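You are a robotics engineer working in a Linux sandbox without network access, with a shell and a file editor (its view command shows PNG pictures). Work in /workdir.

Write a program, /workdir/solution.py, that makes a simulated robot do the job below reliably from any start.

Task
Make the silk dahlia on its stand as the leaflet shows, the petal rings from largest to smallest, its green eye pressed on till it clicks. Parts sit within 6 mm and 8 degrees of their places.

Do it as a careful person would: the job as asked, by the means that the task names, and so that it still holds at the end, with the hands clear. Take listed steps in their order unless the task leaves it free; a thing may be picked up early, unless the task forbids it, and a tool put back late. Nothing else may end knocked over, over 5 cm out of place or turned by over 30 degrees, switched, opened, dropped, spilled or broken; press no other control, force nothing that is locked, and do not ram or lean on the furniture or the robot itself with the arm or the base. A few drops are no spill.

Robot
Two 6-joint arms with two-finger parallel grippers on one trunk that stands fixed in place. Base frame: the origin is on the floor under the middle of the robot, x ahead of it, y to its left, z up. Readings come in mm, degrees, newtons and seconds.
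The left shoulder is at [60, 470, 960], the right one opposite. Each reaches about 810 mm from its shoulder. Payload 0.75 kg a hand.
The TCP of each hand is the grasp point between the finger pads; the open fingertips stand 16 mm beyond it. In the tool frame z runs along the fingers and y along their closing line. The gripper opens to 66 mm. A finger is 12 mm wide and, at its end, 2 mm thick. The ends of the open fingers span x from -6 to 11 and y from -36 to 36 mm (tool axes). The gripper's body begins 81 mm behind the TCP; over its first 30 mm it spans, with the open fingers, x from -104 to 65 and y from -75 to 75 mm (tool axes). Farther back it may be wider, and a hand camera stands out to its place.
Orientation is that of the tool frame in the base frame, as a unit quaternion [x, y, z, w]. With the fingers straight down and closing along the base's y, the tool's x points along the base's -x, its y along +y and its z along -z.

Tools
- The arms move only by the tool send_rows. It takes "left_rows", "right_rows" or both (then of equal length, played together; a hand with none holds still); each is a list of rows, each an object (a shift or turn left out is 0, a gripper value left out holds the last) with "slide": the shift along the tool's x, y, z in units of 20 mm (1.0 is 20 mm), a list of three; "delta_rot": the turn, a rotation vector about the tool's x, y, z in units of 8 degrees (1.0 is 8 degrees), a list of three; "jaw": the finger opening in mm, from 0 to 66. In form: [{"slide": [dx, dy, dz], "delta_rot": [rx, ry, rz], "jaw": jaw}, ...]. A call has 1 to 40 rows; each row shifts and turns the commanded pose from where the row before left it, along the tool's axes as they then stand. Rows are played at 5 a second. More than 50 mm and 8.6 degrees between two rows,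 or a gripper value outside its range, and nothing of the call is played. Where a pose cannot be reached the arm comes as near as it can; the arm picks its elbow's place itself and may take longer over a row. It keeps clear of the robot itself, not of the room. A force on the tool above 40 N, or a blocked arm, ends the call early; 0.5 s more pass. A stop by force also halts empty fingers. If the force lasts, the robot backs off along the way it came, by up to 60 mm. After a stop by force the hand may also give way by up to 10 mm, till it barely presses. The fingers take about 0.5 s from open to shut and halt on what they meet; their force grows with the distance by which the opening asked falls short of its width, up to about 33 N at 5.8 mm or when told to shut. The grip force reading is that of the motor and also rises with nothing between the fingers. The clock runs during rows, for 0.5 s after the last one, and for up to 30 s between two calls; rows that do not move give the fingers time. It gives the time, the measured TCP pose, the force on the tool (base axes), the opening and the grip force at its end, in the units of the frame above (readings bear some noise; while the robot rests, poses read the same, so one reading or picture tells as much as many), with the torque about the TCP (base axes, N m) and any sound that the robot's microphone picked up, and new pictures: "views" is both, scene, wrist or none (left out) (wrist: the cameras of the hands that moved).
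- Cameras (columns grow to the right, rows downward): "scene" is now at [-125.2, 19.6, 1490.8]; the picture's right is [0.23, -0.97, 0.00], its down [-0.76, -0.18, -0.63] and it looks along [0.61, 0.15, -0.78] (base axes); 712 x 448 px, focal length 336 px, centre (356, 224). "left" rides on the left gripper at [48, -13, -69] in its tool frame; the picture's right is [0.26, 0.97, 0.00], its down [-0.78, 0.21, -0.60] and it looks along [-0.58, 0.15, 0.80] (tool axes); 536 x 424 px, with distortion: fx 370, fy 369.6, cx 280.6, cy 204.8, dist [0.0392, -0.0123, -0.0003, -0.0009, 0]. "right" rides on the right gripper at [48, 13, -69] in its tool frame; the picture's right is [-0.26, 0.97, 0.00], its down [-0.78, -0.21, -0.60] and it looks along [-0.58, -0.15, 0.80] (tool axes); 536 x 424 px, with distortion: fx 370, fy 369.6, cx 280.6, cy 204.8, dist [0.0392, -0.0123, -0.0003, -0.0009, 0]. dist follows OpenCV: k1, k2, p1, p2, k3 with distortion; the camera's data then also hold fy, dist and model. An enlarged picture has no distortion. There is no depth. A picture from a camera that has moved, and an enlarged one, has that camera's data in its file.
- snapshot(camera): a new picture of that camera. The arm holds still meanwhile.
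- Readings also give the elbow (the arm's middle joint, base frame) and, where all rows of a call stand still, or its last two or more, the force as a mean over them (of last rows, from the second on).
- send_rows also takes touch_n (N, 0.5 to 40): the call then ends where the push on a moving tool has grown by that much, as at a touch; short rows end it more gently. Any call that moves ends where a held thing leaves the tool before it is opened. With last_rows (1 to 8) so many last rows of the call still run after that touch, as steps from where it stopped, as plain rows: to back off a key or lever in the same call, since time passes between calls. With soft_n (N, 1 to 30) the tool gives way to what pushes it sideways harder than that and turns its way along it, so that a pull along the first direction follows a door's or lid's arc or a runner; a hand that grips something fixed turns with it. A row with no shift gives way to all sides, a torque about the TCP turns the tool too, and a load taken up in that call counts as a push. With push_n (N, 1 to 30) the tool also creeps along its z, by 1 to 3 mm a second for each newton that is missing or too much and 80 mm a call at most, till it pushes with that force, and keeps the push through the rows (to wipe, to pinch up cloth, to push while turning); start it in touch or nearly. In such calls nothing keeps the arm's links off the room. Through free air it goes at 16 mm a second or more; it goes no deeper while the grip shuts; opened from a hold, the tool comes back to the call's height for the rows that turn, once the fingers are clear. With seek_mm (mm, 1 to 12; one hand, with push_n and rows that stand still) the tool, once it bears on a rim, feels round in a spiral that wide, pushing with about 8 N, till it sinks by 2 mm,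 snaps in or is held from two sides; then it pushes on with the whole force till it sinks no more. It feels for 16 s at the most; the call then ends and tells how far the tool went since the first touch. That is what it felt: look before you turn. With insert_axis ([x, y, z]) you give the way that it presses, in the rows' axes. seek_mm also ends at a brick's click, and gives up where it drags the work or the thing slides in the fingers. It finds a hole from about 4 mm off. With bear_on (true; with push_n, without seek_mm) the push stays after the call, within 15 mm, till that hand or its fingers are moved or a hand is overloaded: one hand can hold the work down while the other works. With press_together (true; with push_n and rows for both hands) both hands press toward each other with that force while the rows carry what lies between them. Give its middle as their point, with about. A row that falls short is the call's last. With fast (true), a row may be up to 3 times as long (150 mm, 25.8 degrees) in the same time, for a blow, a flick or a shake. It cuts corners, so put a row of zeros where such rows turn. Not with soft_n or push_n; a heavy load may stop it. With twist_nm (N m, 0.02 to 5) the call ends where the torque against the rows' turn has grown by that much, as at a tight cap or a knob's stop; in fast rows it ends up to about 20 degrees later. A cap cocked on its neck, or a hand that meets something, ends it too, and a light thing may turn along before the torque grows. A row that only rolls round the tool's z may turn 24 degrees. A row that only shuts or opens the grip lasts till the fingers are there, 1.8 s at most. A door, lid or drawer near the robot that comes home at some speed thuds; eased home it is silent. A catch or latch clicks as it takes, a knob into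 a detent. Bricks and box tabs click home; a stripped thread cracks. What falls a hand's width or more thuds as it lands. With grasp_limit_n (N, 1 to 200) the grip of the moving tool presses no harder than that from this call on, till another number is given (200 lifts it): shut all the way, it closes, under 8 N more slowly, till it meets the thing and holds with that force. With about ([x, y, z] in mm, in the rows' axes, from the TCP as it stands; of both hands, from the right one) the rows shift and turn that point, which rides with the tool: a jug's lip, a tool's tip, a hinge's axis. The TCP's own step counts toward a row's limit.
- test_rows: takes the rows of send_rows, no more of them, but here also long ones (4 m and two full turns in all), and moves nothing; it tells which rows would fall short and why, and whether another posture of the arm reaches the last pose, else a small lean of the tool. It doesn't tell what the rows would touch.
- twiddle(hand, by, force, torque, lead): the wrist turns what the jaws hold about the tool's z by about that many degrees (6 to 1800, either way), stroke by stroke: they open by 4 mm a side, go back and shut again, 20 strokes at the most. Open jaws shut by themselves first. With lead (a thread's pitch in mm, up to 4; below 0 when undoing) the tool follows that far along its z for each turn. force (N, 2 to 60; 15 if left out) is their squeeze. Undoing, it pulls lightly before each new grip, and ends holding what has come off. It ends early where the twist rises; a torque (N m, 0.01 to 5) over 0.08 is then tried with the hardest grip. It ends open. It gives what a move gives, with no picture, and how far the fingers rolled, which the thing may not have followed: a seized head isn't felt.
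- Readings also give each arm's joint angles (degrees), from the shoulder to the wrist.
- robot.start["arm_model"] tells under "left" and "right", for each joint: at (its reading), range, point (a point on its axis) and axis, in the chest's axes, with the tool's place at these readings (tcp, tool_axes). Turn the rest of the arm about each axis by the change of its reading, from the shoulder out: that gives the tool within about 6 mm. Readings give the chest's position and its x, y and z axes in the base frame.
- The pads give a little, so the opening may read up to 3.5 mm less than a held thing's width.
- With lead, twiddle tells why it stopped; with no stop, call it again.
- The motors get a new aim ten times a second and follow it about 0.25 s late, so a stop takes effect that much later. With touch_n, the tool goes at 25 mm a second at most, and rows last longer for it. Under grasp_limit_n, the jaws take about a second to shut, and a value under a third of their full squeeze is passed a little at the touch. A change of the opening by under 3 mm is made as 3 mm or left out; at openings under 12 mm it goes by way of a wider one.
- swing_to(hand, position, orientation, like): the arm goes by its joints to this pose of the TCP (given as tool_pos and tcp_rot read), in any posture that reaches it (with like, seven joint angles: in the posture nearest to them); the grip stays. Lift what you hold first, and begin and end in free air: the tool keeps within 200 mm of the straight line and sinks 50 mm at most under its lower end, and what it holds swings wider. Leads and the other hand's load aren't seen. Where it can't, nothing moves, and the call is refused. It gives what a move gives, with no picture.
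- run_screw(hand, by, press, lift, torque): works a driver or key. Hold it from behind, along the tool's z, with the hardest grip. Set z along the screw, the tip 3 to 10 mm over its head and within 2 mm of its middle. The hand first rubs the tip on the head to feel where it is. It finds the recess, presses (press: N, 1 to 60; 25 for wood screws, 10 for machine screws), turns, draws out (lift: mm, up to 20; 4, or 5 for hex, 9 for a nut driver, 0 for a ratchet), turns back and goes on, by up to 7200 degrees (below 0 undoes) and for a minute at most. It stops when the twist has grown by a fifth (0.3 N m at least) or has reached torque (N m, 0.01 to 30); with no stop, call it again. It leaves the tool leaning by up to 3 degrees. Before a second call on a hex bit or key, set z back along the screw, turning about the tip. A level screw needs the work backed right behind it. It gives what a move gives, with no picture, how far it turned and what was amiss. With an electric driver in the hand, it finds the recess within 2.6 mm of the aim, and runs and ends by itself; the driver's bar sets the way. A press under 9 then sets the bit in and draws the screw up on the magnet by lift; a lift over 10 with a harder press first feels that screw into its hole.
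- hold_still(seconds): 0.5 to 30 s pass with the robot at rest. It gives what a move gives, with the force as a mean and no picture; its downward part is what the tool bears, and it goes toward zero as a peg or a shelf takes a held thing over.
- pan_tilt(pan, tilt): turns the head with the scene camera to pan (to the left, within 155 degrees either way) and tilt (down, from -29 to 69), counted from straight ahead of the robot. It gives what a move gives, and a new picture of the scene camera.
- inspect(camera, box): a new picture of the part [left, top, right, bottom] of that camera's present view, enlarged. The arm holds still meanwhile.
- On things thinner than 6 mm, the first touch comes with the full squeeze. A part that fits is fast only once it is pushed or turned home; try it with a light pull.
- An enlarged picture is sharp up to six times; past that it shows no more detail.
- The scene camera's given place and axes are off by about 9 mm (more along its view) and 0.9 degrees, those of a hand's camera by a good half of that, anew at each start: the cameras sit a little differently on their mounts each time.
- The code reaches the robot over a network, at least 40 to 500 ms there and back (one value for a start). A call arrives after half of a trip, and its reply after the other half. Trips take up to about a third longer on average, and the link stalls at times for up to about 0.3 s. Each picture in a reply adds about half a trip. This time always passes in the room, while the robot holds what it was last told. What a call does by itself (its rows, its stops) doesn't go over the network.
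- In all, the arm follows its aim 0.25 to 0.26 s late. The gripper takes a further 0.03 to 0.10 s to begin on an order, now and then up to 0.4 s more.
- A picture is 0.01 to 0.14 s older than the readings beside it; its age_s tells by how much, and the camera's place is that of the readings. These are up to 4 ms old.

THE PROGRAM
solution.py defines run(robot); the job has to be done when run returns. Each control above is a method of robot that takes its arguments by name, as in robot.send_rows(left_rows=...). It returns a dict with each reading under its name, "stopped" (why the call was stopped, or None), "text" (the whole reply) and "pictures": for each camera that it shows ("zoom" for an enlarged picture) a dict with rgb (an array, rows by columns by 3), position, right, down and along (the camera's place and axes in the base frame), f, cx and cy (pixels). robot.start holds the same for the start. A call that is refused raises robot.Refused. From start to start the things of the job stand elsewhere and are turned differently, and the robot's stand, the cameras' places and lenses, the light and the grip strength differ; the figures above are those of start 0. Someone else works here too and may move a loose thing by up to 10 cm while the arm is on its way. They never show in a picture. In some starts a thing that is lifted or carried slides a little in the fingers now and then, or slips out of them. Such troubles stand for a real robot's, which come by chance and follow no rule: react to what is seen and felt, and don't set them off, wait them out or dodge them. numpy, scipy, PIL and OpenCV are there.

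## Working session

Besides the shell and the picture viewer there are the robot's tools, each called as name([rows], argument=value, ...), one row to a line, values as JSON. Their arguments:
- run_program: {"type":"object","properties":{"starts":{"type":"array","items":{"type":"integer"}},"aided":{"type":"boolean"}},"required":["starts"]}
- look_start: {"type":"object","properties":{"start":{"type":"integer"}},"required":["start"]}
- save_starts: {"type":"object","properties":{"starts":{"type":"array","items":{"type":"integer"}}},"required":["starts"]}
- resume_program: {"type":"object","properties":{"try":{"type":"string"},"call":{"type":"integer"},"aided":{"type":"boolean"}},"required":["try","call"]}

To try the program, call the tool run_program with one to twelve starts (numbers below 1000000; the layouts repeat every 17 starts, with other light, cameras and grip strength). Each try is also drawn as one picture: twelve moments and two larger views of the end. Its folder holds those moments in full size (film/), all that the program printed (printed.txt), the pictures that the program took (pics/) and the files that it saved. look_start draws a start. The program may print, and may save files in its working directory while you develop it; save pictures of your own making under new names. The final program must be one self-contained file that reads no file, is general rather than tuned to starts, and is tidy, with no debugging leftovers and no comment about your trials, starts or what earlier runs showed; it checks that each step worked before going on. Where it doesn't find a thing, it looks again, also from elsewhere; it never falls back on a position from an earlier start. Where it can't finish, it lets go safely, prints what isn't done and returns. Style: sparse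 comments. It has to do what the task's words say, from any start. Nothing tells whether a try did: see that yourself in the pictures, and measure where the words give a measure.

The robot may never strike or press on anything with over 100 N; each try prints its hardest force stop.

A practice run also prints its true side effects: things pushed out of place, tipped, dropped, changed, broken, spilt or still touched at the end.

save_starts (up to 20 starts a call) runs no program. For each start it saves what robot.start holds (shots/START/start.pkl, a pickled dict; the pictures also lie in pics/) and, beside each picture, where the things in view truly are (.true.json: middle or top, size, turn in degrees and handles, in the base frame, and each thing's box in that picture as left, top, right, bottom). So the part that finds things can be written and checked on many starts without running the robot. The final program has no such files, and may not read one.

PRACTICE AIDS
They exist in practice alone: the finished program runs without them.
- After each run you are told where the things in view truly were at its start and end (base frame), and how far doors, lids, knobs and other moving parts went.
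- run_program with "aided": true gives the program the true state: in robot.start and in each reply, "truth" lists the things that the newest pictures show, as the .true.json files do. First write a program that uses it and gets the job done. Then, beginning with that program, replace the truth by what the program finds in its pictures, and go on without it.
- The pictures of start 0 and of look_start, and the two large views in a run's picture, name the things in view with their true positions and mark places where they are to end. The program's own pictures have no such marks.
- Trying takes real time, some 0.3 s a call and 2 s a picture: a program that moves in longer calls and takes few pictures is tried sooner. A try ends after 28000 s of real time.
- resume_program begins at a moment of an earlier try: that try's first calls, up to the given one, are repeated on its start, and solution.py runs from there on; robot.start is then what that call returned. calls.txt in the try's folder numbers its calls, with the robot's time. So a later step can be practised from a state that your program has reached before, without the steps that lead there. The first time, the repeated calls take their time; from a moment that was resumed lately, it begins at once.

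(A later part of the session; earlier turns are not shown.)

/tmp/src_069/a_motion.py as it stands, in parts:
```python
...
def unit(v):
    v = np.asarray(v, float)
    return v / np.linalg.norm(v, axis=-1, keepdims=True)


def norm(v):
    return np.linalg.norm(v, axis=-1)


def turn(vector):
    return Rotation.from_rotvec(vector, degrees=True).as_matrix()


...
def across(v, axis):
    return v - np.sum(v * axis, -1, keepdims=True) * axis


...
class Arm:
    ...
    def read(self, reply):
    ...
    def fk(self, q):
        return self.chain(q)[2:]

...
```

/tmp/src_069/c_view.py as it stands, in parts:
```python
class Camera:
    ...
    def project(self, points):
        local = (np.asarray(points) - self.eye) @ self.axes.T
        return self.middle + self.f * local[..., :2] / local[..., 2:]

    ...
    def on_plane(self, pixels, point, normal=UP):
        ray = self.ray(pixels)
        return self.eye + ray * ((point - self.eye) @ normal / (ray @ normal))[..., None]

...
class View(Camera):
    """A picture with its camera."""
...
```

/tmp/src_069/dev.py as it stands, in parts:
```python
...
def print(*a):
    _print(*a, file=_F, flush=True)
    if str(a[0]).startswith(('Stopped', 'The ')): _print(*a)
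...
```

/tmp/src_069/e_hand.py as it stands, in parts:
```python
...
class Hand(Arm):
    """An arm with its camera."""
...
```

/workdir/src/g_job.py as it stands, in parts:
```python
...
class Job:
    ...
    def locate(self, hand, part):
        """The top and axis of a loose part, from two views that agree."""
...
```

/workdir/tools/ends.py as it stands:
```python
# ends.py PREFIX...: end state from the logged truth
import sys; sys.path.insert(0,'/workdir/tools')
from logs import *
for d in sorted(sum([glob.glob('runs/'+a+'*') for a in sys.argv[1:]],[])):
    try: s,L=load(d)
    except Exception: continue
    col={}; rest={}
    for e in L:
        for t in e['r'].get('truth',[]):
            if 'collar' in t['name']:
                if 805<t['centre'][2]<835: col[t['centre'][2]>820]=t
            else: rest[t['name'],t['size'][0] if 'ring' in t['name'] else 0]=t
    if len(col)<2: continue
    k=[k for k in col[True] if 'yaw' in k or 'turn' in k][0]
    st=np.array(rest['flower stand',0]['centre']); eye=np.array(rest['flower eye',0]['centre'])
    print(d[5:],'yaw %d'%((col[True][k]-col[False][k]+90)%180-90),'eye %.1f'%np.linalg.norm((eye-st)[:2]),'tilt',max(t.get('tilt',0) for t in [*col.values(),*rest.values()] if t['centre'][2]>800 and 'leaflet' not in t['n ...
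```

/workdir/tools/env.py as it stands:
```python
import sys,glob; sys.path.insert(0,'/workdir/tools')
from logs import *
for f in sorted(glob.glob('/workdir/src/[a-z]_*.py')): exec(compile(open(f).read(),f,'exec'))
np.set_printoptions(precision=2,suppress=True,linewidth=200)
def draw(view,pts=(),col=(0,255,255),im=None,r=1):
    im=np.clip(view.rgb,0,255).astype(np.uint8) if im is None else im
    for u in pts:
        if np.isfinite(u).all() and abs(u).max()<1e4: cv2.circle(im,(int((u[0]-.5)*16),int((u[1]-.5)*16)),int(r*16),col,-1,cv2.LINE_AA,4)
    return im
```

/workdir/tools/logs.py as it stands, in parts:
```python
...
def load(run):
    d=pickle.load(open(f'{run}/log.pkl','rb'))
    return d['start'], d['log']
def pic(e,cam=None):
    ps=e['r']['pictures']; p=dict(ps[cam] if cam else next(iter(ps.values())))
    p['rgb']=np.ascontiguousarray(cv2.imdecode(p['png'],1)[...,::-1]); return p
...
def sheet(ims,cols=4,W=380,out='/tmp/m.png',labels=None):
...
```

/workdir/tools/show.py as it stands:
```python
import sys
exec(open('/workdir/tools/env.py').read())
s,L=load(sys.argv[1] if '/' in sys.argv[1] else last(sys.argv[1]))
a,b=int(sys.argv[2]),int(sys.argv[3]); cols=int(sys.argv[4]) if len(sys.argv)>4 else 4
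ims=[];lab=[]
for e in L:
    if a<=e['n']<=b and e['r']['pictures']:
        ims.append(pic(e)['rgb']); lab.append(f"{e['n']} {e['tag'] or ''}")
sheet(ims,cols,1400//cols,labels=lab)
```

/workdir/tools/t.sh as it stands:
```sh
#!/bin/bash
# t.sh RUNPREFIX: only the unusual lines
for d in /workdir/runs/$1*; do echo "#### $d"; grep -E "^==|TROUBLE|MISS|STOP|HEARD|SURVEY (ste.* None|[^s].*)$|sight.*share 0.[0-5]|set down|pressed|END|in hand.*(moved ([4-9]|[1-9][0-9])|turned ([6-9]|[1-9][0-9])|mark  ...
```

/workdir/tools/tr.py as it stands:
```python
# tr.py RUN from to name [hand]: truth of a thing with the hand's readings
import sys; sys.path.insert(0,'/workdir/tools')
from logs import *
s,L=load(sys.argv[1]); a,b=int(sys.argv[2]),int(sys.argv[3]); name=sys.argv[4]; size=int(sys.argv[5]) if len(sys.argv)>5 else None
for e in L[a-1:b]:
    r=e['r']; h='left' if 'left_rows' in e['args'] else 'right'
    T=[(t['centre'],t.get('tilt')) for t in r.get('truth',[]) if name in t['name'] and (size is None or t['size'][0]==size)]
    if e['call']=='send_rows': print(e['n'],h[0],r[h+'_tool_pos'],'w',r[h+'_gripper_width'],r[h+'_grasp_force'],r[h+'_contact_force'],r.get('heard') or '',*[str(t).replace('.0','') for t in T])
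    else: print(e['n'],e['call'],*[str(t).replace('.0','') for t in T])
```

```bash
cd /workdir; tools/t.sh 074; python3 tools/ends.py 074
```

```text
#### /workdir/runs/074_start185
== put_on ['62 mm ring']
  [557] in hand [-1.97  2.46 23.04] moved 4.5 turned 8.4 lean 39.8 side -8.0 seen 39.8 -8.7 mark 0.91 57.8
== put_on ['eye']
  [731] pressed [ -1.17  -0.7  -10.71] [ 0.6  0.4 12.2]
END calls 745 cpu 83
#### /workdir/runs/074_start186
== put_on ['eye']
  [772] pressed [ -0.3   -0.23 -10.94] [ 1.5  1.6 12.1]
END calls 786 cpu 85
#### /workdir/runs/074_start187
== put_on ['82 mm ring']
  [506] TROUBLE the 82 mm ring has to be taken anew
  [508] set down 82 mm ring [425.5   50.5  744.62] tilt 1
== put_on ['eye']
  [776] pressed [ -0.19   0.21 -10.41] [ 0.2  1.1 10.8]
END calls 790 cpu 94
#### /workdir/runs/074_start188
== put_on ['124 mm ring']
  [387] MISS [1.84 1.3  0.07] [ 2.1 -7.3  7. ]
== put_on ['110 mm ring']
  [444] in hand [-1.42  1.06  9.17] moved 4.2 turned 0.3 lean 37.3 side 0.0 seen 37.5 -1.2 mark 0.76 13.2
== put_on ['96 mm ring']
  [500] in hand [-1.27  1.08  9.7 ] moved 5.2 turned 0.0 lean 32.6 side 0.0 seen 32.3 -0.2 mark 0.95 12.5
  [521] MISS [ 2.52 -0.96  0.2 ] [ 2.6 -6.2  8.1]
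  [546] MISS [ 1.48 -0.42  0.25] [ 2.5 -7.   7.7]
  [549] HEARD thud
  [549] STOP stopped in row 12 (left hand): the held thing left the tool; the commanded pose is now the measured one
  [549] TROUBLE stopped in row 12 (left hand): the held thing left the tool; the commanded pose is now the measured one
  [629] MISS [ 2.91 -2.4   0.42] [ 1.3 -2.3  7.6]
== put_on ['82 mm ring']
  [679] TROUBLE the 82 mm ring has moved
  [698] NOTE stand moved [-31.24  -1.02   0.  ] [ 0.19 -0.15  0.  ]
== put_on ['eye']
  [910] TROUBLE the eye has to be taken anew
  [915] set down eye [ 425.5  -174.5   749.22] tilt 101
  [986] pressed [ 2.97  3.31 -2.05] [ 0.   2.6 10.6]
  [986] MISS [ 2.97  3.31 -2.05] [ 0.   2.6 10.6]
  [1015] pressed [  0.67   0.66 -11.35] [ 1.3  3.8 13.9]
END calls 1029 cpu 127
#### /workdir/runs/074_start189
== align []
  [95]    sight stand's hole [483.69  26.19 780.  ] share 0.00
  [95] TROUBLE the stand's hole is not where it was expected
== set_stem []
  [193] MISS
== put_on ['124 mm ring']
  [415] STOP stopped in row 33 (left hand): the held thing left the tool; the commanded pose is now the measured one
  [415] TROUBLE stopped in row 33 (left hand): the held thing left the tool; the commanded pose is now the measured one
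  [430] SURVEY 82 mm ring [545.   204.37 757.  ] None
== put_on ['stamen crown']
  [787] HEARD thud
  [787] STOP stopped in row 1 (right hand): the held thing left the tool; the commanded pose is now the measured one
  [787] TROUBLE stopped in row 1 (right hand): the held thing left the tool; the commanded pose is now the measured one
== put_on ['eye']
  [929] pressed [ -0.44  -1.32 -11.31] [-0.5 -1.2 12.8]
END calls 943 cpu 113
#### /workdir/runs/074_start192
== set_stem []
  [152]    sight stand's hole [403.37 -39.7  777.9 ] share 0.57
== put_on ['62 mm ring']
  [607] TROUBLE the 62 mm ring is not seen in its place
  [624] SURVEY 62 mm ring None None
== put_on ['eye']
  [747] TROUBLE the eye is not where it was seen
  [802] pressed [  0.02  -0.04 -11.54] [ 4.   3.2 11.9]
END calls 816 cpu 100
#### /workdir/runs/074_start193
== calibrate ['right']
  [88] TROUBLE the calyx did not serve to calibrate the right arm
== put_on ['62 mm ring']
  [624] in hand [-2.47  4.21 22.2 ] moved 4.6 turned 11.5 lean 41.9 side -12.4 seen 41.7 -12.6 mark 0.95 58.5
== put_on ['48 mm ring']
  [666] TROUBLE the 48 mm ring is not in the fingers
  [671] set down 48 mm ring [ 525.5  -499.5   746.81] tilt 19
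  [681] STOP stopped in row 2 (right hand): the held thing left the tool; the commanded pose is now the measured one
  [681] TROUBLE stopped in row 2 (right hand): the held thing left the tool; the commanded pose is now the measured one
== put_on ['eye']
  [840] pressed [ -0.73   1.27 -10.86] [1.1 1.3 9.8]
END calls 854 cpu 112
#### /workdir/runs/074_start194
== put_on ['eye']
  [743] TROUBLE a place is out of the right hand's reach
  [748] set down eye [ 525.5  -449.5   748.35] tilt 11
  [772] NOTE stand moved [-25.02  -3.38   0.  ] [0.08 0.36 0.  ]
  [822] pressed [  0.19  -0.48 -10.75] [ 2.3  3.1 12.9]
END calls 836 cpu 99
074_start185 yaw 0 eye 4.2 tilt 1 | 074_start186 yaw -2 eye 2.8 tilt 1 | 074_start187 yaw 0 eye 4.0 tilt 3 | 074_start188 yaw 0 eye 3.0 tilt 4 | 074_start189 yaw 5 eye 3.2 tilt 1 | 074_start192 yaw 2 eye 3.6 tilt 2 | 074_start193 yaw 0 eye 4.1 tilt 1 | 074_start194 yaw 0 eye 4.5 tilt 1 | 
```

```bash
cd /workdir; sed -n '/put_on \[.124/,/put_on \[.82/p' runs/074_start188/notes.txt | grep -v "  view\|covered" | cut -c1-150; grep "calibrated\|tip \|waists" runs/074_start188/notes.txt; cat tools/tips.py | head -30
```

```text
== put_on ['124 mm ring']
  [357] span 124 114.10000000000001
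  [368] at [-0.17  0.38  0.17] up -0.2 [-5.7  3.1  2.3] tilt 0 lean 38
  [370] in hand [0.01 1.11 9.93] moved 3.8 turned 0.1 lean 37.7 side 0.0 seen 37.7 -0.2 mark 0.99 13.2
  [372] in hand [0.01 1.11 9.92] moved 0.0 turned 0.0 lean 37.7 side 0.0 seen 38.0 -0.0 mark 1.00 13.2
  [374] in hand [-0.    1.1   9.93] moved 0.0 turned 0.5 lean 37.2 side 0.0 seen 36.9 -0.7 mark 0.85 13.2
  [380] in hand [-0.03  1.11  9.98] moved 0.1 turned 0.0 lean 37.2 side 0.0 seen 37.0 -0.8 mark 0.94 13.2
  [387] MISS [1.84 1.3  0.07] [ 2.1 -7.3  7. ]
  [395] in hand [-0.05  1.08  9.76] moved 0.2 turned 0.0 lean 37.2 side 0.0 seen 37.3 -0.5 mark 0.89 13.2
  [401] in hand [-0.22  1.1   9.88] moved 0.2 turned 0.0 lean 37.2 side 0.0 seen 37.6 -1.2 mark 0.91 13.0
  [417] down [  1.3    1.69 -43.24] [ 0.4 -1.5  0.6] share 0.83
  [421] top 124 mm ring dz 3.0 miss 0.3 share 0.85
== put_on ['110 mm ring']
  [432] span 110 102.0
  [442] at [0.57 0.07 0.06] up 0.3 [-2.2  2.3  2.8] tilt 0 lean 38
  [444] in hand [-1.42  1.06  9.17] moved 4.2 turned 0.3 lean 37.3 side 0.0 seen 37.5 -1.2 mark 0.76 13.2
  [446] in hand [-1.31  1.03  8.95] moved 0.2 turned 0.0 lean 37.3 side 0.0 seen 37.8 -1.3 mark 0.70 13.2
  [449] in hand [-1.47  1.06  9.09] moved 0.2 turned 0.0 lean 37.3 side 0.0 seen 37.8 -1.3 mark 0.97 13.2
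  [455] in hand [-1.49  1.06  9.13] moved 0.0 turned 0.0 lean 37.3 side 0.0 seen 37.9 -1.3 mark 0.94 13.2
  [474] down [  1.1    2.52 -43.58] [ 0.3 -0.2  2.1] share 0.88
  [478] top 110 mm ring dz 3.3 miss 0.4 share 0.81
== put_on ['96 mm ring']
  [488] span 96 88.0
  [498] at [-0.02  0.06 -0.03] up 0.0 [-1.9  0.7  0.8] tilt 25 lean 33
  [500] in hand [-1.27  1.08  9.7 ] moved 5.2 turned 0.0 lean 32.6 side 0.0 seen 32.3 -0.2 mark 0.95 12.5
  [502] in hand [-1.17  1.05  9.5 ] moved 0.2 turned 0.0 lean 32.6 side 0.0 seen 32.0 0.4 mark 0.91 12.5
  [505] in hand [-1.38  1.08  9.73] moved 0.3 turned 0.0 lean 32.6 side 0.0 seen 32.2 -0.7 mark 0.81 12.5
  [511] in hand [-1.36  1.08  9.7 ] moved 0.0 turned 0.0 lean 32.6 side 0.0 seen 32.8 -0.2 mark 0.89 12.5
  [521] MISS [ 2.52 -0.96  0.2 ] [ 2.6 -6.2  8.1]
  [529] in hand [-1.47  1.13  9.68] moved 0.1 turned 0.0 lean 32.6 side 0.0 seen 32.9 -0.8 mark 0.87 12.5
  [535] in hand [-1.48  1.13  9.7 ] moved 0.0 turned 0.0 lean 32.6 side 0.0 seen 33.2 -0.9 mark 0.89 12.5
  [546] MISS [ 1.48 -0.42  0.25] [ 2.5 -7.   7.7]
  [549] HEARD thud
  [549] STOP stopped in row 12 (left hand): the held thing left the tool; the commanded pose is now the measured one
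  [549] TROUBLE stopped in row 12 (left hand): the held thing left the tool; the commanded pose is now the measured one
  [568] top 96 mm ring dz -7.2 miss 0.1 share 0.64
  [573] top 96 mm ring dz -8.0 miss 0.0 share 0.47
  [578] top 96 mm ring dz -9.8 miss 1.6 share 0.51
  [583] top 96 mm ring dz -7.7 miss 0.0 share 0.56
  [595] span 96 89.5
  [606] at [0.53 0.46 0.14] up 0.2 [-4.4  3.7  4.3] tilt 0 lean 33
  [609] in hand [-0.87  1.15 10.11] moved 2.5 turned 0.3 lean 33.4 side 0.0 seen 33.6 0.9 mark 0.89 13.2
  [611] in hand [-0.83  1.13 10.03] moved 0.1 turned 0.0 lean 33.4 side 0.0 seen 33.9 0.3 mark 0.89 13.2
  [614] in hand [-0.64  1.08 10.38] moved 0.4 turned 0.0 lean 33.4 side 0.0 seen 33.5 0.1 mark 0.82 13.0
  [620] in hand [-0.59  1.06 10.27] moved 0.1 turned 0.0 lean 33.4 side 0.0 seen 34.0 0.5 mark 0.90 13.0
  [629] MISS [ 2.91 -2.4   0.42] [ 1.3 -2.3  7.6]
  [637] in hand [-0.71  1.05 10.3 ] moved 0.1 turned 0.0 lean 33.4 side 0.0 seen 33.6 0.1 mark 0.85 13.0
  [643] in hand [-0.69  1.04 10.26] moved 0.1 turned 0.5 lean 33.9 side 0.0 seen 34.1 0.4 mark 0.95 13.0
  [661] down [  1.02   1.9  -44.51] [-0.3 -0.6  2.1] share 0.94
  [665] top 96 mm ring dz 3.2 miss 0.4 share 0.81
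== put_on ['82 mm ring']
  [47] calibrated left 110 mm ring 11 [ 0.   -0.2   0.09  0.63 -0.53  0.38] scatter 0.17
tip left [ 1.35  1.57 18.87] 0.37142857142857144
  [88] calibrated right calyx 11 [ 0.   -0.07  0.14 -2.95  0.01 -2.94] scatter 0.14
tip right [ 2.34 -0.51 18.49] 0.649402390438247
  [112] waists [-0.5   0.93] 781.9780914719878 780.5638777532704
  [184] tip [ -3.05  -0.24 143.45]
exec(open('/workdir/tools/env.py').read())
def dataset(pattern,name='tip_lines'):
    D=[]
    for run in sorted(glob.glob(pattern)):
        try: s,L=load(run)
        except Exception: continue
        for e in L:
            for nm,eye,axes,guess,ax,a,out in e.get('shape',[]):
                if nm==name: D.append(dict(run=run[5:],n=e['n'],e=e,eye=eye,axes=axes,guess=guess,ax=ax,a=a,out=out))
    return D
def view_of(d):
    v=View(pic(d['e'])); v.eye,v.axes=d['eye'],d['axes']; return v
def show(d,out,shape=None,h=6):
    v=view_of(d); im=np.clip(v.rgb*min(2.5,110/v.rgb.mean()),0,255).astype(np.uint8)
    top,axis,_=out
    draw(v,line_outline(v,(shape or tip_lines)(v,top,axis))[0][::2],im=im,r=.7)
    c=np.clip(v.project(top),0,v.size).astype(int); h=int(min(210,v.scale(top)*h))
    return cv2.getRectSubPix(im,(2*h,2*h),tuple(map(float,c)))
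```

```bash
cd /workdir; sed -n '/put_on \[.62/,$p' runs/074_start192/notes.txt | grep -v "covered" | cut -c1-150 | awk 'NR<22 || /eye/ {p=1} NR>=22 && /48 mm/ {p=0} p' | head -60;  sed -n '/put_on \[.48/,/put_on \[.stamen/p' runs/074_start193/notes.txt | cut -c1-150
```

```text
== put_on ['62 mm ring']
  [551]    view [10.03  2.74 -3.32] tilt 12 34 mark 0.84
  [554]    view [ 9.45  2.96 -3.6 ] tilt 33 39 mark 0.85
  [567] at [-0.35  0.35  0.82] up -0.9 [-0.7 -1.   1.5] tilt 36 lean 39
  [569] in hand [-3.53  0.26 23.95] moved 0.3 turned 0.5 lean 38.7 side 0.5 seen 37.7 -0.1 mark 0.74 60.8
  [571] in hand [-3.59  0.29 24.01] moved 0.1 turned 0.5 lean 38.2 side 0.5 seen 36.1 0.7 mark 0.79 60.8
  [573] in hand [-3.66  0.29 23.96] moved 0.1 turned 0.0 lean 38.2 side 0.5 seen 37.7 0.6 mark 0.71 60.8
  [579] in hand [-3.77  0.26 24.12] moved 0.2 turned 0.0 lean 38.2 side 0.5 seen 37.3 0.3 mark 0.74 60.8
  [586] down [  0.4    0.41 -11.42] [-2.1 -1.5  0.8] share 0.99
  [590] top 62 mm ring dz 0.6 miss 0.1 share 0.59
  [595] top 62 mm ring dz 2.4 miss 0.6 share 0.57
  [600] top 62 mm ring dz 0.2 miss 0.0 share 0.59
  [605] top 62 mm ring dz 1.6 miss 0.4 share 0.55
  [607] TROUBLE the 62 mm ring is not seen in its place
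  [624] SURVEY 62 mm ring None None
  [626] top 62 mm ring dz 2.1 miss 0.2 share 0.64
  [628] top 62 mm ring dz 0.9 miss 0.2 share 0.73
== put_on ['48 mm ring']
  [633]    view [ 2.42  7.21 -0.09] tilt 1 13 mark 0.86
  [636]    view [2.05 7.9  0.27] tilt 1 72 mark 0.73
  [646] at [-0.34  0.75 -0.63] up 0.3 [-1.9 -0.9  2.5] tilt 0 lean 39
  [648] in hand [-0.38  0.29 22.87] moved 0.6 turned 0.0 lean 37.7 side 0.0 seen 37.3 -0.1 mark 0.77 45.3
  [650] in hand [-0.34  0.3  22.8 ] moved 0.1 turned 0.0 lean 37.7 side 0.0 seen 37.3 0.1 mark 0.66 45.3
  [652] in hand [-0.43  0.31 22.71] moved 0.1 turned 0.7 lean 37.2 side 0.5 seen 36.5 0.6 mark 0.69 45.3
  [658] in hand [-0.43  0.3  22.73] moved 0.0 turned 0.0 lean 37.2 side 0.5 seen 37.2 0.1 mark 0.61 45.3
  [669] down [  0.83   0.62 -10.98] [2.4 2.7 0.5] share 0.99
== put_on ['eye']
  [729]    view [ 0.73  5.42 -3.22] tilt 1 1 mark 1.00
  [732]    view [ 0.66  5.35 -3.22] tilt 0 0 mark 0.00
  [735]    view [ 0.66  5.35 -3.22] tilt 0 0 mark 0.00
  [738]    view [ 0.66  5.35 -3.22] tilt 0 0 mark 0.00
  [741]    view [ 0.66  5.35 -3.22] tilt 0 0 mark 0.00
  [744]    view [ 0.66  5.35 -3.22] tilt 0 0 mark 0.00
  [747]    view [ 0.66  5.35 -3.22] tilt 0 0 mark 0.00
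  [747] TROUBLE the eye is not where it was seen
  [764] SURVEY eye [ 512.85 -372.69  762.  ] [ 559.81 -283.68  762.  ]
  [769]    view [ 0.27  3.89 -3.18] tilt 1 1 mark 0.99
  [772]    view [ 0.46  4.38 -3.1 ] tilt 1 1 mark 0.97
  [781] at [-0.66  0.08 -0.01] up -0.4 [-4.2 -2.8  1.5] tilt 0 lean 36
  [783] in hand [ 4.98 -0.01 13.54] moved 1.8 turned 0.3 lean 35.9 side 0.0 seen 36.0 3.5 mark 0.77 14.5
  [785] in hand [ 4.98  0.29 13.59] moved 0.3 turned 3.8 lean 36.0 side 3.8 seen 36.1 4.0 mark 0.76 14.5
  [787] in hand [ 4.76  0.21 13.89] moved 0.4 turned 0.8 lean 36.4 side 3.1 seen 36.8 2.2 mark 0.73 14.5
  [793] in hand [ 4.8   0.18 13.85] moved 0.1 turned 0.6 lean 36.7 side 2.5 seen 36.6 2.8 mark 0.70 14.5
  [802] HEARD snap
  [802] pressed [  0.02  -0.04 -11.54] [ 4.   3.2 11.9]
  [808] top eye dz 1.6 miss 0.2 share 0.86
END calls 816 cpu 100
rss 501
== put_on ['48 mm ring']
  [651]    view [-3.28  5.95 -3.58] tilt 40 57 mark 0.95
  [654]    view [-2.91  6.19 -3.75] tilt 17 40 mark 1.00
  [665] at [ 0.37 -0.33 -0.43] up 0.6 [ 8.   3.1 -1.7] tilt 40 lean 54
  [666] TROUBLE the 48 mm ring is not in the fingers
  [671] set down 48 mm ring [ 525.5  -499.5   746.81] tilt 19
  [681] STOP stopped in row 2 (right hand): the held thing left the tool; the commanded pose is now the measured one
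  [681] TROUBLE stopped in row 2 (right hand): the held thing left the tool; the commanded pose is now the measured one
  [704]    view [20.8   5.36 -5.21] tilt 1 18 mark 0.92
  [707]    view [20.5   5.68 -5.06] tilt 0 72 mark 0.91
  [717] at [ 0.16  0.21 -0.64] up 0.6 [-3.7 -0.2  2. ] tilt 0 lean 36
  [719] in hand [-2.38 -0.26 21.69] moved 0.6 turned 0.1 lean 36.2 side 0.0 seen 36.1 -0.1 mark 0.94 45.8
  [721] in hand [-2.3  -0.24 21.55] moved 0.2 turned 0.0 lean 36.2 side 0.0 seen 35.9 -0.1 mark 0.83 45.8
  [723] in hand [-2.42 -0.27 21.73] moved 0.2 turned 0.0 lean 36.2 side 0.0 seen 36.4 -0.3 mark 0.98 45.8
  [729] in hand [-2.4  -0.26 21.69] moved 0.0 turned 0.0 lean 36.2 side 0.0 seen 36.3 -0.3 mark 1.00 45.8
  [745] down [ 0.11 -0.77 -9.97] [2.1 5.4 0.8] share 0.82
  [749] top 48 mm ring dz 1.7 miss 0.4 share 0.76
== put_on ['stamen crown']
```

```bash
cd /workdir; cat > tools/cal.py <<'E'
import sys,glob,re,numpy as np
rows=[]
for pre in sys.argv[1:]:
  for d in sorted(glob.glob(f'/workdir/runs/{pre}*')):
    try: t=open(d+'/notes.txt').read()
    except: continue
    tips={m[1]:(np.array(m[2].split(),float),float(m[3])) for m in re.finditer(r'tip (left|right) \[(.*?)\] ([\d.]+)',t)}
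    secs=re.split(r'\n== ',t)
    for h,names in (('left',['124','110','96 ','82 ']),('right',['first','second','calyx','62 ','48 ','stamen','eye'])):
        S=[s for s in secs if s.startswith('put_on') and any("['"+n in s[:20] for n in names)]
        miss=sum(s.count('MISS') for s in S)
        dz=[float(x) for s in S for x in re.findall(r'dz (-?[\d.]+) miss 0\.\d share 0\.[789]',s) if -3<float(x)<7]
        y=[float(x) for s in S for x in re.findall(r'in hand \[ ?-?[\d.]+ +(-?[\d.]+)',s)]
        if h in tips: rows.append((d[-12:],h,tips[h][0],tips[h][1],miss,np.median(dz) if dz else 0,np.median(y) if y else 0))
for h in ('left','right'):
    R=[r for r in rows if r[1]==h]; T=np.array([r[2] for r in R]); print(h,len(R),'mean',T.mean(0).round(2),'sd',T.std(0).round(2),'share',np.percentile([r[3] for r in R],[5,25,50]).round(2),'misses',sum(r[4] for r in R),'dz',np.mean([r[5] for r in R]).round(2),np.std([r[5] for r in R]).round(2))
    for r in R:
        if r[4] or r[3]<0.45 or np.linalg.norm(r[2]-T.mean(0))>1.8: print('  ',r[0],r[2],'%.2f'%r[3],'miss',r[4],'dz %.1f y %.1f'%r[5:])
E
python3 tools/cal.py 049 05 060 061 064 065 068 069 074
```

```text
left 82 mean [ 2.97  0.23 17.51] sd [0.39 0.35 0.6 ] share [0.5  0.55 0.6 ] misses 7 dz 1.14 0.87
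   060_start127 [ 3.24  0.13 17.78] 0.44 miss 0 dz 1.7 y -0.2
   065_start164 [ 2.69  0.2  18.2 ] 0.61 miss 1 dz 1.4 y 0.0
   065_start167 [ 3.12  0.56 18.81] 0.54 miss 1 dz 1.1 y 0.2
   068_start172 [ 3.24 -0.81 16.05] 0.57 miss 1 dz 1.4 y -0.9
   069_start191 [ 2.95  0.5  17.87] 0.45 miss 0 dz 0.6 y 0.2
   074_start188 [ 1.35  1.57 18.87] 0.37 miss 4 dz 3.1 y 1.1
   074_start189 [ 4.65 -0.23 15.79] 0.66 miss 0 dz -0.5 y -0.6
right 81 mean [ 2.91 -0.21 17.54] sd [0.27 0.3  0.41] share [0.49 0.56 0.6 ] misses 6 dz 0.9 0.66
   051_start118 [ 2.85 -0.19 17.52] 0.54 miss 1 dz 0.9 y -0.0
   060_start129 [ 2.62 -0.27 17.48] 0.59 miss 4 dz 1.9 y -0.1
   074_start188 [ 2.34 -0.51 18.49] 0.65 miss 1 dz 1.2 y -0.4
```

```bash
cd /workdir; python3 tools/show.py runs/074_start188 14 52 7; cat tools/bores.py | head -30; cat tools/fake.py | head -40
```

```text
exec(open('/workdir/tools/env.py').read())
def dataset(pattern):
    D=[]
    for run in sorted(glob.glob(pattern)):
        s,L=load(run)
        for e in L:
            for eye,axes,a,out in e.get('bore',[]):
                D.append(dict(run=run,n=e['n'],e=e,eye=eye,axes=axes,a=a,out=out))
    return D
def view_of(d):
    v=View(pic(d['e'])); v.eye,v.axes=d['eye'],d['axes']; return v
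def show(d,out,gain=True):
    v=view_of(d); im=np.clip(v.rgb*(min(2.5,130/v.rgb.mean()) if gain else 1),0,255).astype(np.uint8)
    (top,axis),_=out[0]
    draw(v,v.project(circle(top,axis,d['a'][2],24)),im=im,r=1.5); draw(v,v.project(circle(top,axis,d['a'][3],24)),(255,255,0),im=im,r=1.5)
    c=np.clip(v.project(d['a'][0] if out[1]==0 else top),0,v.size).astype(int); h=int(min(210,v.scale(top)*9.5))
    return cv2.getRectSubPix(im,(2*h,2*h),tuple(map(float,c)))
exec(open('/workdir/tools/env.py').read())
import json,types
def note(*a): pass
def layout(k):
    s=pickle.load(open(f'/workdir/shots/{k}/start.pkl','rb'))
    T=[]
    for f in glob.glob(f'/workdir/shots/{k}/**/*.true.json',recursive=True):
        for t in (lambda j: j if isinstance(j,list) else j.get('things',j))(json.load(open(f))):
            if not any(u['name']==t['name'] and u['centre']==t['centre'] for u in T): T.append(t)
    return s,T
def job_for(k):
    s,T=layout(k)
    job=Job(types.SimpleNamespace(start=s,Refused=RuntimeError)); job.aligned=True
    by=lambda n:[t for t in T if n in t['name']]
    job.stand=np.r_[by('stand')[0]['centre'][:2],780.]; job.tip=job.stand+UP*TIP_HEIGHT
    job.block=np.r_[by('dahlia stem')[0]['centre'][:2],780.]
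    rings=sorted(by('petal ring'),key=lambda t:-t['size'][0])
    things=by('collar')+by('calyx')+rings+by('crown')+by('eye')
    job.loose.remove(job.stem)
    for p,t in zip(job.parts,things): p.place=np.r_[t['centre'][:2],748+p.length]; p.truth=t
    for h in job.hands: h.q=PARK.copy(); h.p,h.R=h.fk(PARK); h.look=lambda *a:None
    return job,len(things)
```

View /tmp/m.png

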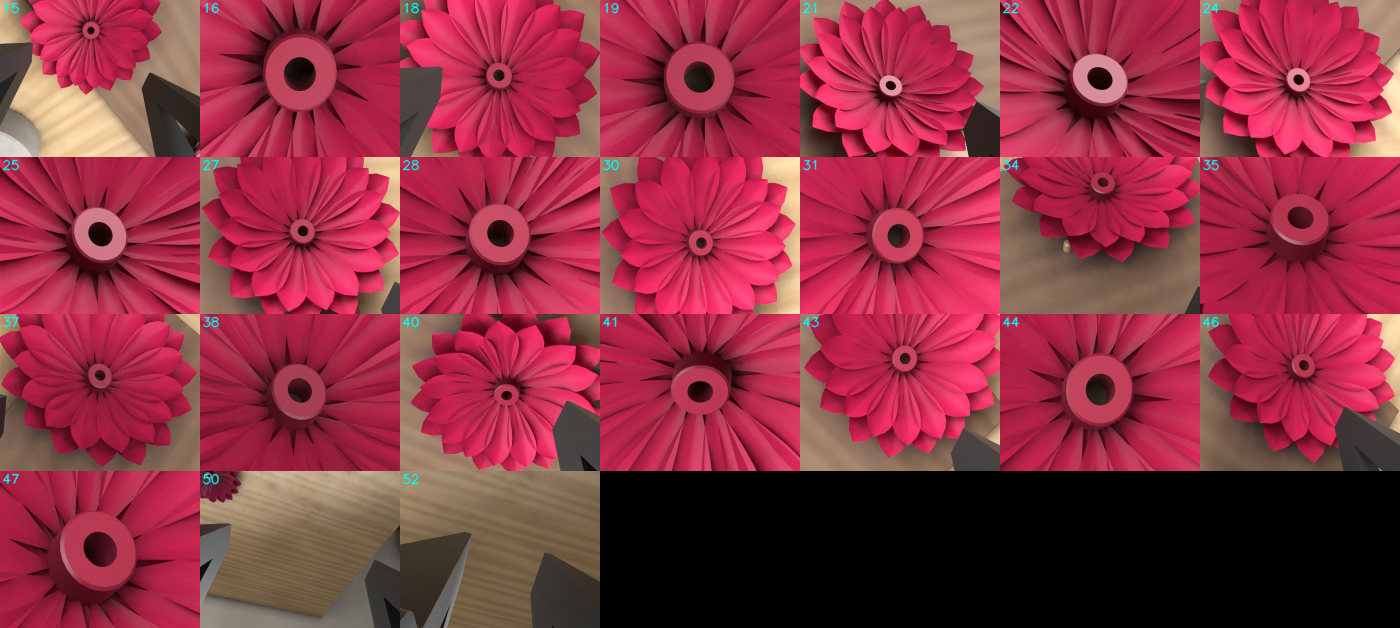

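```bash
cd /workdir; cat > tools/refit.py <<'E'
exec(open('/workdir/tools/env.py').read())
import types,re
def sightings(run,name):
    s,L=load(run); t=open(run+'/notes.txt').read()
    n=[int(m[1]) for m in re.finditer(r'\[(\d+)\] calibrated '+name,t)][-1]
    h=Hand(types.SimpleNamespace(start=s),name); out=[]
    k=n-1; E=[]
    while L[k]['call']!='inspect' or L[k]['args']['camera']==name:
        E.append(L[k]); k-=1
        if len(E)>45: break
    E=E[::-1]
    for i,e in enumerate(E):
        if e['call']=='send_rows' and name+'_rows' in e['args']: h.read(e['r'])
        if e['call']=='inspect' and 'bore' in e and (i+1==len(E) or E[i+1]['call']!='inspect'):
            eye,axes,a,(poses,mark)=e['bore'][-1]
            p=e['r']['pictures']['zoom']; A=np.array([p['right'],p['down'],p['along']])
            R=Rotation.from_matrix(A.T@h.mount[1]).as_matrix(); h.locate(np.array(p['position'])-R@h.mount[0],R)
            if mark>0.6: out.append((h.motors,axes@(poses[0][0]-eye),mark))
    fing=[e for e in L[n:n+7] if e['call']=='inspect'][:2]
    return h,out[-11:],fing
def fit(h,S):
    motors,point=(np.array(c) for c in list(zip(*S))[:2])
    spread=np.array([0.01,0.5,0.5,3,2,3,4,4,5,0.6,0.6,0.6,1]); ray,far=unit(point),norm(point)/150
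    def places(x):
        p,R=h.fk(motors+x[:6]); axes=R@(h.mount[1]@turn(x[9:12])).T
        return p+R@(h.mount[0]+x[6:9])+np.einsum("nij,nj->ni",axes,point*(1+x[12]/100*far[:,None])),axes
    def errors(x):
        seen,axes=places(x); miss=np.einsum("nji,nj->ni",axes,seen-x[13:])
        return np.r_[across(miss,ray).ravel()/0.2,np.sum(miss*ray,1)/(0.5*far**2),x[:13]/spread]
    x=np.r_[np.zeros(13),places(np.zeros(13))[0][0]]
    r=least_squares(errors,least_squares(errors,x).x,loss='soft_l1')
    return r.x,np.sqrt(np.diag(np.linalg.inv(r.jac.T@r.jac))),errors(r.x)
if __name__=='__main__':
  for run in sys.argv[1:]:
    h,S,f=sightings(run,'left'); x,sd,e=fit(h,S); n=len(S)
    print(run,n,'\n x ',x,'\n sd',sd,'\n lat',norm(e[:3*n].reshape(-1,3))*.2,'\n dep',e[3*n:4*n],'\n dist',np.array([norm(s[1]) for s in S]))
E
python3 tools/refit.py runs/074_start188 runs/074_start189 runs/074_start185
```

```text
runs/074_start188 11 
 x  [  0.    -0.2    0.09   0.63  -0.53   0.38  -5.04   0.66  -7.67   0.2   -0.    -0.02   0.44 368.83 146.34 759.37] 
 sd [0.01 0.31 0.1  0.04 0.04 0.67 0.72 0.78 0.77 0.21 0.21 0.59 0.32 0.42 0.37 1.82] 
 lat [0.1  0.06 0.17 0.1  0.09 0.1  0.13 0.02 0.15 0.32 0.04] 
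 dep [-0.12 -0.18  0.61  0.25  0.04  0.19 -0.33  0.12 -0.07  0.   -0.71] 
 dist [167.15 171.01 195.   208.94 192.81 219.51 210.9  214.71 198.88 181.9  146.39]
runs/074_start189 11 
 x  [ -0.     0.28  -0.23  -1.94   2.47  -0.7    8.73  -4.05 -10.38   0.61  -0.29  -0.01   0.06 538.11 410.29 757.36] 
 sd [0.01 0.42 0.12 0.05 0.05 0.83 0.65 0.91 0.93 0.24 0.18 0.59 0.36 0.83 0.2  2.58] 
 lat [0.13 0.3  0.17 0.23 0.17 0.2  0.24 0.74 0.17 0.26 0.27] 
 dep [-0.37 -0.06  0.31  0.21  0.07  0.15 -0.02 -0.18 -0.69  1.02 -0.3 ] 
 dist [184.22 170.92 229.65 158.34 209.58 181.12 148.74 164.62 209.65 222.55 216.28]
runs/074_start185 11 
 x  [ -0.     0.14  -0.23   0.18   1.52   1.46  -1.21  -1.84  -5.32   0.37   0.03  -0.09   0.7  506.43 407.61 759.04] 
 sd [0.01 0.34 0.11 0.03 0.04 0.66 0.55 0.73 0.69 0.17 0.16 0.6  0.32 0.53 0.18 1.92] 
 lat [0.2  0.13 0.02 0.04 0.1  0.2  0.02 0.04 0.05 0.03 0.09] 
 dep [-0.38  0.21  0.42 -0.03  0.14 -0.33  0.16 -0.07  0.45 -0.45 -0.34] 
 dist [177.41 173.02 216.52 148.36 205.45 170.07 155.01 199.12 204.45 181.74 154.19]
```

```bash
cd /workdir; cat > /tmp/c.py <<'E'
exec(open('/workdir/tools/env.py').read())
s,L=load('runs/074_start188')
ims=[];lab=[]
for n in (348,349,350,351,380,388,391,392,401,417,511,522,535,547,620,630,643,661):
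    e=L[n-1]
    if e['call']=='inspect': ims.append(pic(e)['rgb']); lab.append(n)
sheet(ims,5,280,labels=lab)
for e in L[340:665]:
    for nm,eye,axes,guess,ax,a,out in e.get('shape',[]):
        if nm=='tip_lines':
            v=View(pic(e)); v.eye,v.axes=eye,axes
            print(e['n'],e['args']['camera'],guess,v.on_plane(v.project(out[0]),guess),'dz %.1f'%(out[0][2]-guess[2]),'share %.2f'%out[2],'look',unit(guess-eye),'%.0f'%norm(guess-eye))
E
python3 /tmp/c.py; python3 tools/tr.py runs/074_start188 508 523 ring 96 | cut -c1-130
```

```text
342 right [394.36 -26.72 923.45] [393.91 -28.05 923.45] dz -1.2 share 0.93 look [ 0.28  0.08 -0.96] 66
349 left [394.36 -26.72 923.45] [394.01 -28.12 923.45] dz 0.2 share 0.99 look [-0.17 -0.09 -0.98] 151
392 right [394.01 -28.12 923.45] [395.7  -28.83 923.45] dz -1.9 share 0.92 look [ 0.   -0.14 -0.99] 124
417 left [395.7  -28.83 923.45] [397.21 -28.3  923.45] dz -0.8 share 0.83 look [ 0.27 -0.22 -0.94] 65
424 left [395.7  -28.83 923.45] [396.86 -28.03 923.45] dz 1.2 share 0.99 look [-0.16 -0.08 -0.98] 150
474 left [396.86 -28.03 923.45] [398.16 -26.08 923.45] dz 0.3 share 0.88 look [ 0.28 -0.25 -0.93] 65
480 left [396.86 -28.03 923.45] [398.55 -26.28 923.45] dz 0.7 share 1.00 look [ 0.09 -0.08 -0.99] 146
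526 right [398.55 -26.28 923.45] [398.83 -26.54 923.45] dz -1.9 share 0.96 look [-0.03 -0.08 -1.  ] 130
570 right [398.83 -26.54 923.45] [398.86 -26.17 923.45] dz -1.0 share 1.00 look [-0.07 -0.07 -1.  ] 133
575 left [398.86 -26.17 923.45] [398.48 -26.15 923.45] dz -0.1 share 0.97 look [-0.13 -0.01 -0.99] 136
580 right [398.48 -26.15 923.45] [398.78 -26.03 923.45] dz -1.0 share 0.99 look [-0.03 -0.09 -1.  ] 135
585 left [398.78 -26.03 923.45] [398.44 -26.34 923.45] dz 0.8 share 0.97 look [-0.13 -0.03 -0.99] 136
587 left [398.44 -26.34 923.45] [398.96 -26.15 923.45] dz -0.2 share 0.99 look [ 0.08 -0.1  -0.99] 142
634 right [398.96 -26.15 923.45] [398.34 -26.97 923.45] dz -1.0 share 0.96 look [-0.03 -0.15 -0.99] 130
661 left [398.34 -26.97 923.45] [399.87 -25.41 923.45] dz -0.5 share 0.94 look [ 0.2  -0.25 -0.95] 64
508 l [395.2, -20.0, 946.0] w 12.5 12.0 [3.8, -9.5, 0.2]  ([401, -22, 941], 2)
509 l [396.4, -19.2, 945.4] w 12.5 11.8 [4.8, -9.1, 0.8]  ([402, -21, 941], 1)
510 l [396.4, -19.1, 945.6] w 12.5 11.5 [3.1, -5.2, -1.0]  ([402, -21, 941], 1)
511 inspect ([402, -21, 941], 1)
512 l [394.6, -20.3, 944.2] w 12.5 11.8 [1.3, -3.9, -0.7]  ([400, -22, 939], 2)
513 l [395.4, -20.9, 944.7] w 12.5 12.2 [2.8, -6.5, 0.1]  ([401, -23, 940], 2)
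514 l [396.3, -19.8, 942.8] w 12.5 11.6 [3.6, -7.4, 0.0]  ([402, -22, 938], 2)
515 l [396.4, -19.6, 940.4] w 12.5 11.8 [2.9, -7.6, 1.8]  ([402, -21, 936], 2)
516 l [396.7, -19.2, 940.3] w 12.5 11.4 [4.2, -8.5, 1.7]  ([403, -21, 936], 1)
517 l [397.0, -19.9, 940.2] w 12.5 11.7 [3.4, -8.3, 2.7]  ([403, -22, 936], 2)
518 l [397.5, -20.0, 940.1] w 12.5 11.3 [2.5, -7.1, 4.8]  ([403, -22, 935], 2)
519 l [397.9, -19.7, 939.9] w 12.5 12.1 [3.8, -6.7, 6.0]  ([404, -22, 935], 2)
520 l [397.9, -20.0, 939.9] w 12.5 11.9 [2.3, -4.7, 4.7]  ([404, -22, 935], 2)
521 l [398.2, -20.0, 939.7] w 12.5 11.3 [2.6, -6.2, 8.1]  ([404, -22, 935], 2)
522 inspect ([404, -22, 935], 2)
523 l [399.4, -16.5, 962.3] w 12.5 11.5 [0.4, -1.9, -2.6]  ([406, -18, 958], 2)
```

```bash
cd /workdir; cat > /tmp/c.py <<'E'
import glob,re,numpy as np,collections
D=collections.defaultdict(list)
for d in sorted(glob.glob('runs/06[0-9]*')+glob.glob('runs/074*')):
    try: t=open(d+'/notes.txt').read()
    except: continue
    for m in re.finditer(r'\[(\d+)\] top (.*?) dz (\S+) miss (\S+) share (\S+)',t): D[m[2]].append((float(m[3]),float(m[4]),float(m[5]),d[5:],m[1]))
for k,v in D.items():
    a=np.array([x[:3] for x in v]); good=(a[:,1]<1)&(a[:,0]>-3)&(a[:,0]<5)
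    print(k,len(a),'good n',good.sum(),'share pct',np.percentile(a[good,2],[0,5,25,50]).round(2),'dz',np.percentile(a[good,0],[0,50,100]).round(1))
    print('    others:',' '.join('(%.0f %.1f %.2f)'%x[:3] for x,g in zip(v,good) if not g and -6<x[0]<8 and x[1]<3))
    print('    low:',' '.join('%s@%s:%.2f'%(x[3],x[4],x[2]) for x,g in zip(v,good) if g and x[2]<(0.62 if k[:2] in('62','48','st','ey') else .48)))
E
python3 /tmp/c.py
```

```text
first leaf collar 63 good n 63 share pct [0.49 0.54 0.7  0.74] dz [-1.8  0.6  3.3]
    others: 
    low: 
second leaf collar 67 good n 63 share pct [0.52 0.53 0.72 0.76] dz [-2.4  0.5  4.5]
    others: 
    low: 
calyx 73 good n 62 share pct [0.48 0.52 0.7  0.79] dz [-0.5  1.5  3.8]
    others: (2 1.0 0.73)
    low: 
124 mm ring 72 good n 62 share pct [0.46 0.56 0.8  0.82] dz [-1.7  1.3  4. ]
    others: (-6 0.1 0.55)
    low: 060_start119@421:0.46 065_start166@450:0.47
110 mm ring 72 good n 62 share pct [0.42 0.47 0.78 0.81] dz [-0.8  1.1  3.6]
    others: (-3 1.9 0.80)
    low: 061_start134@445:0.43 064_start155@492:0.47 065_start164@494:0.42 069_start183@429:0.47
96 mm ring 78 good n 63 share pct [0.41 0.43 0.57 0.8 ] dz [-2.1  0.8  3.9]
    others: (-6 0.2 0.85)
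    low: 062_start141@632:0.42 064_start156@490:0.41 065_start164@553:0.44 074_start185@479:0.42 074_start192@489:0.43
82 mm ring 75 good n 61 share pct [0.46 0.49 0.71 0.78] dz [-2.1  0.9  2.6]
    others: (3 2.9 0.52) (3 2.7 0.53)
    low: 068_start172@551:0.46 074_start194@546:0.46
62 mm ring 75 good n 70 share pct [0.48 0.56 0.73 0.78] dz [-1.1  1.1  3.4]
    others: 
    low: 060_start130@587:0.48 062_start139@699:0.58 062_start142@694:0.54 062_start142@699:0.55 074_start192@590:0.59 074_start192@595:0.57 074_start192@600:0.59 074_start192@605:0.55
48 mm ring 64 good n 60 share pct [0.71 0.74 0.76 0.77] dz [-1.6  1.2  3.6]
    others: 
    low: 
stamen crown 113 good n 57 share pct [0.54 0.76 0.78 0.8 ] dz [-0.9  1.   2.9]
    others: (-5 0.5 0.46) (-4 0.5 0.43) (4 1.9 0.48) (-6 0.3 0.76) (-1 2.7 0.50)
    low: 065_start170@709:0.54
eye 95 good n 63 share pct [0.06 0.08 0.74 0.84] dz [-2.6 -0.1  3. ]
    others: (-1 2.5 0.11) (-1 2.4 0.10) (-3 0.2 0.72) (3 1.4 0.89) (-2 1.6 0.62) (-2 1.1 0.80) (-4 2.5 0.10) (6 2.7 0.10) (0 1.4 0.11) (-1 1.3 0.12) (-4 2.3 0.09) (-4 2.0 0.10) (2 1.2 0.09) (6 2.8 0.07) (-4 0.7 0.91) (-4 0.1 0.83) (-1 1.2 0.88)
    low: 068_start173@795:0.10 068_start173@801:0.08 068_start173@896:0.08 068_start173@899:0.14 068_start173@902:0.12 068_start173@998:0.10 068_start173@1004:0.08 068_start173@1083:0.14 068_start173@1089:0.06 068_start173@1296:0.09 068_start173@1393:0.13 068_start173@1399:0.10 068_start173@1493:0.11 068_start173@1499:0.13 068_start173@1570:0.13
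```

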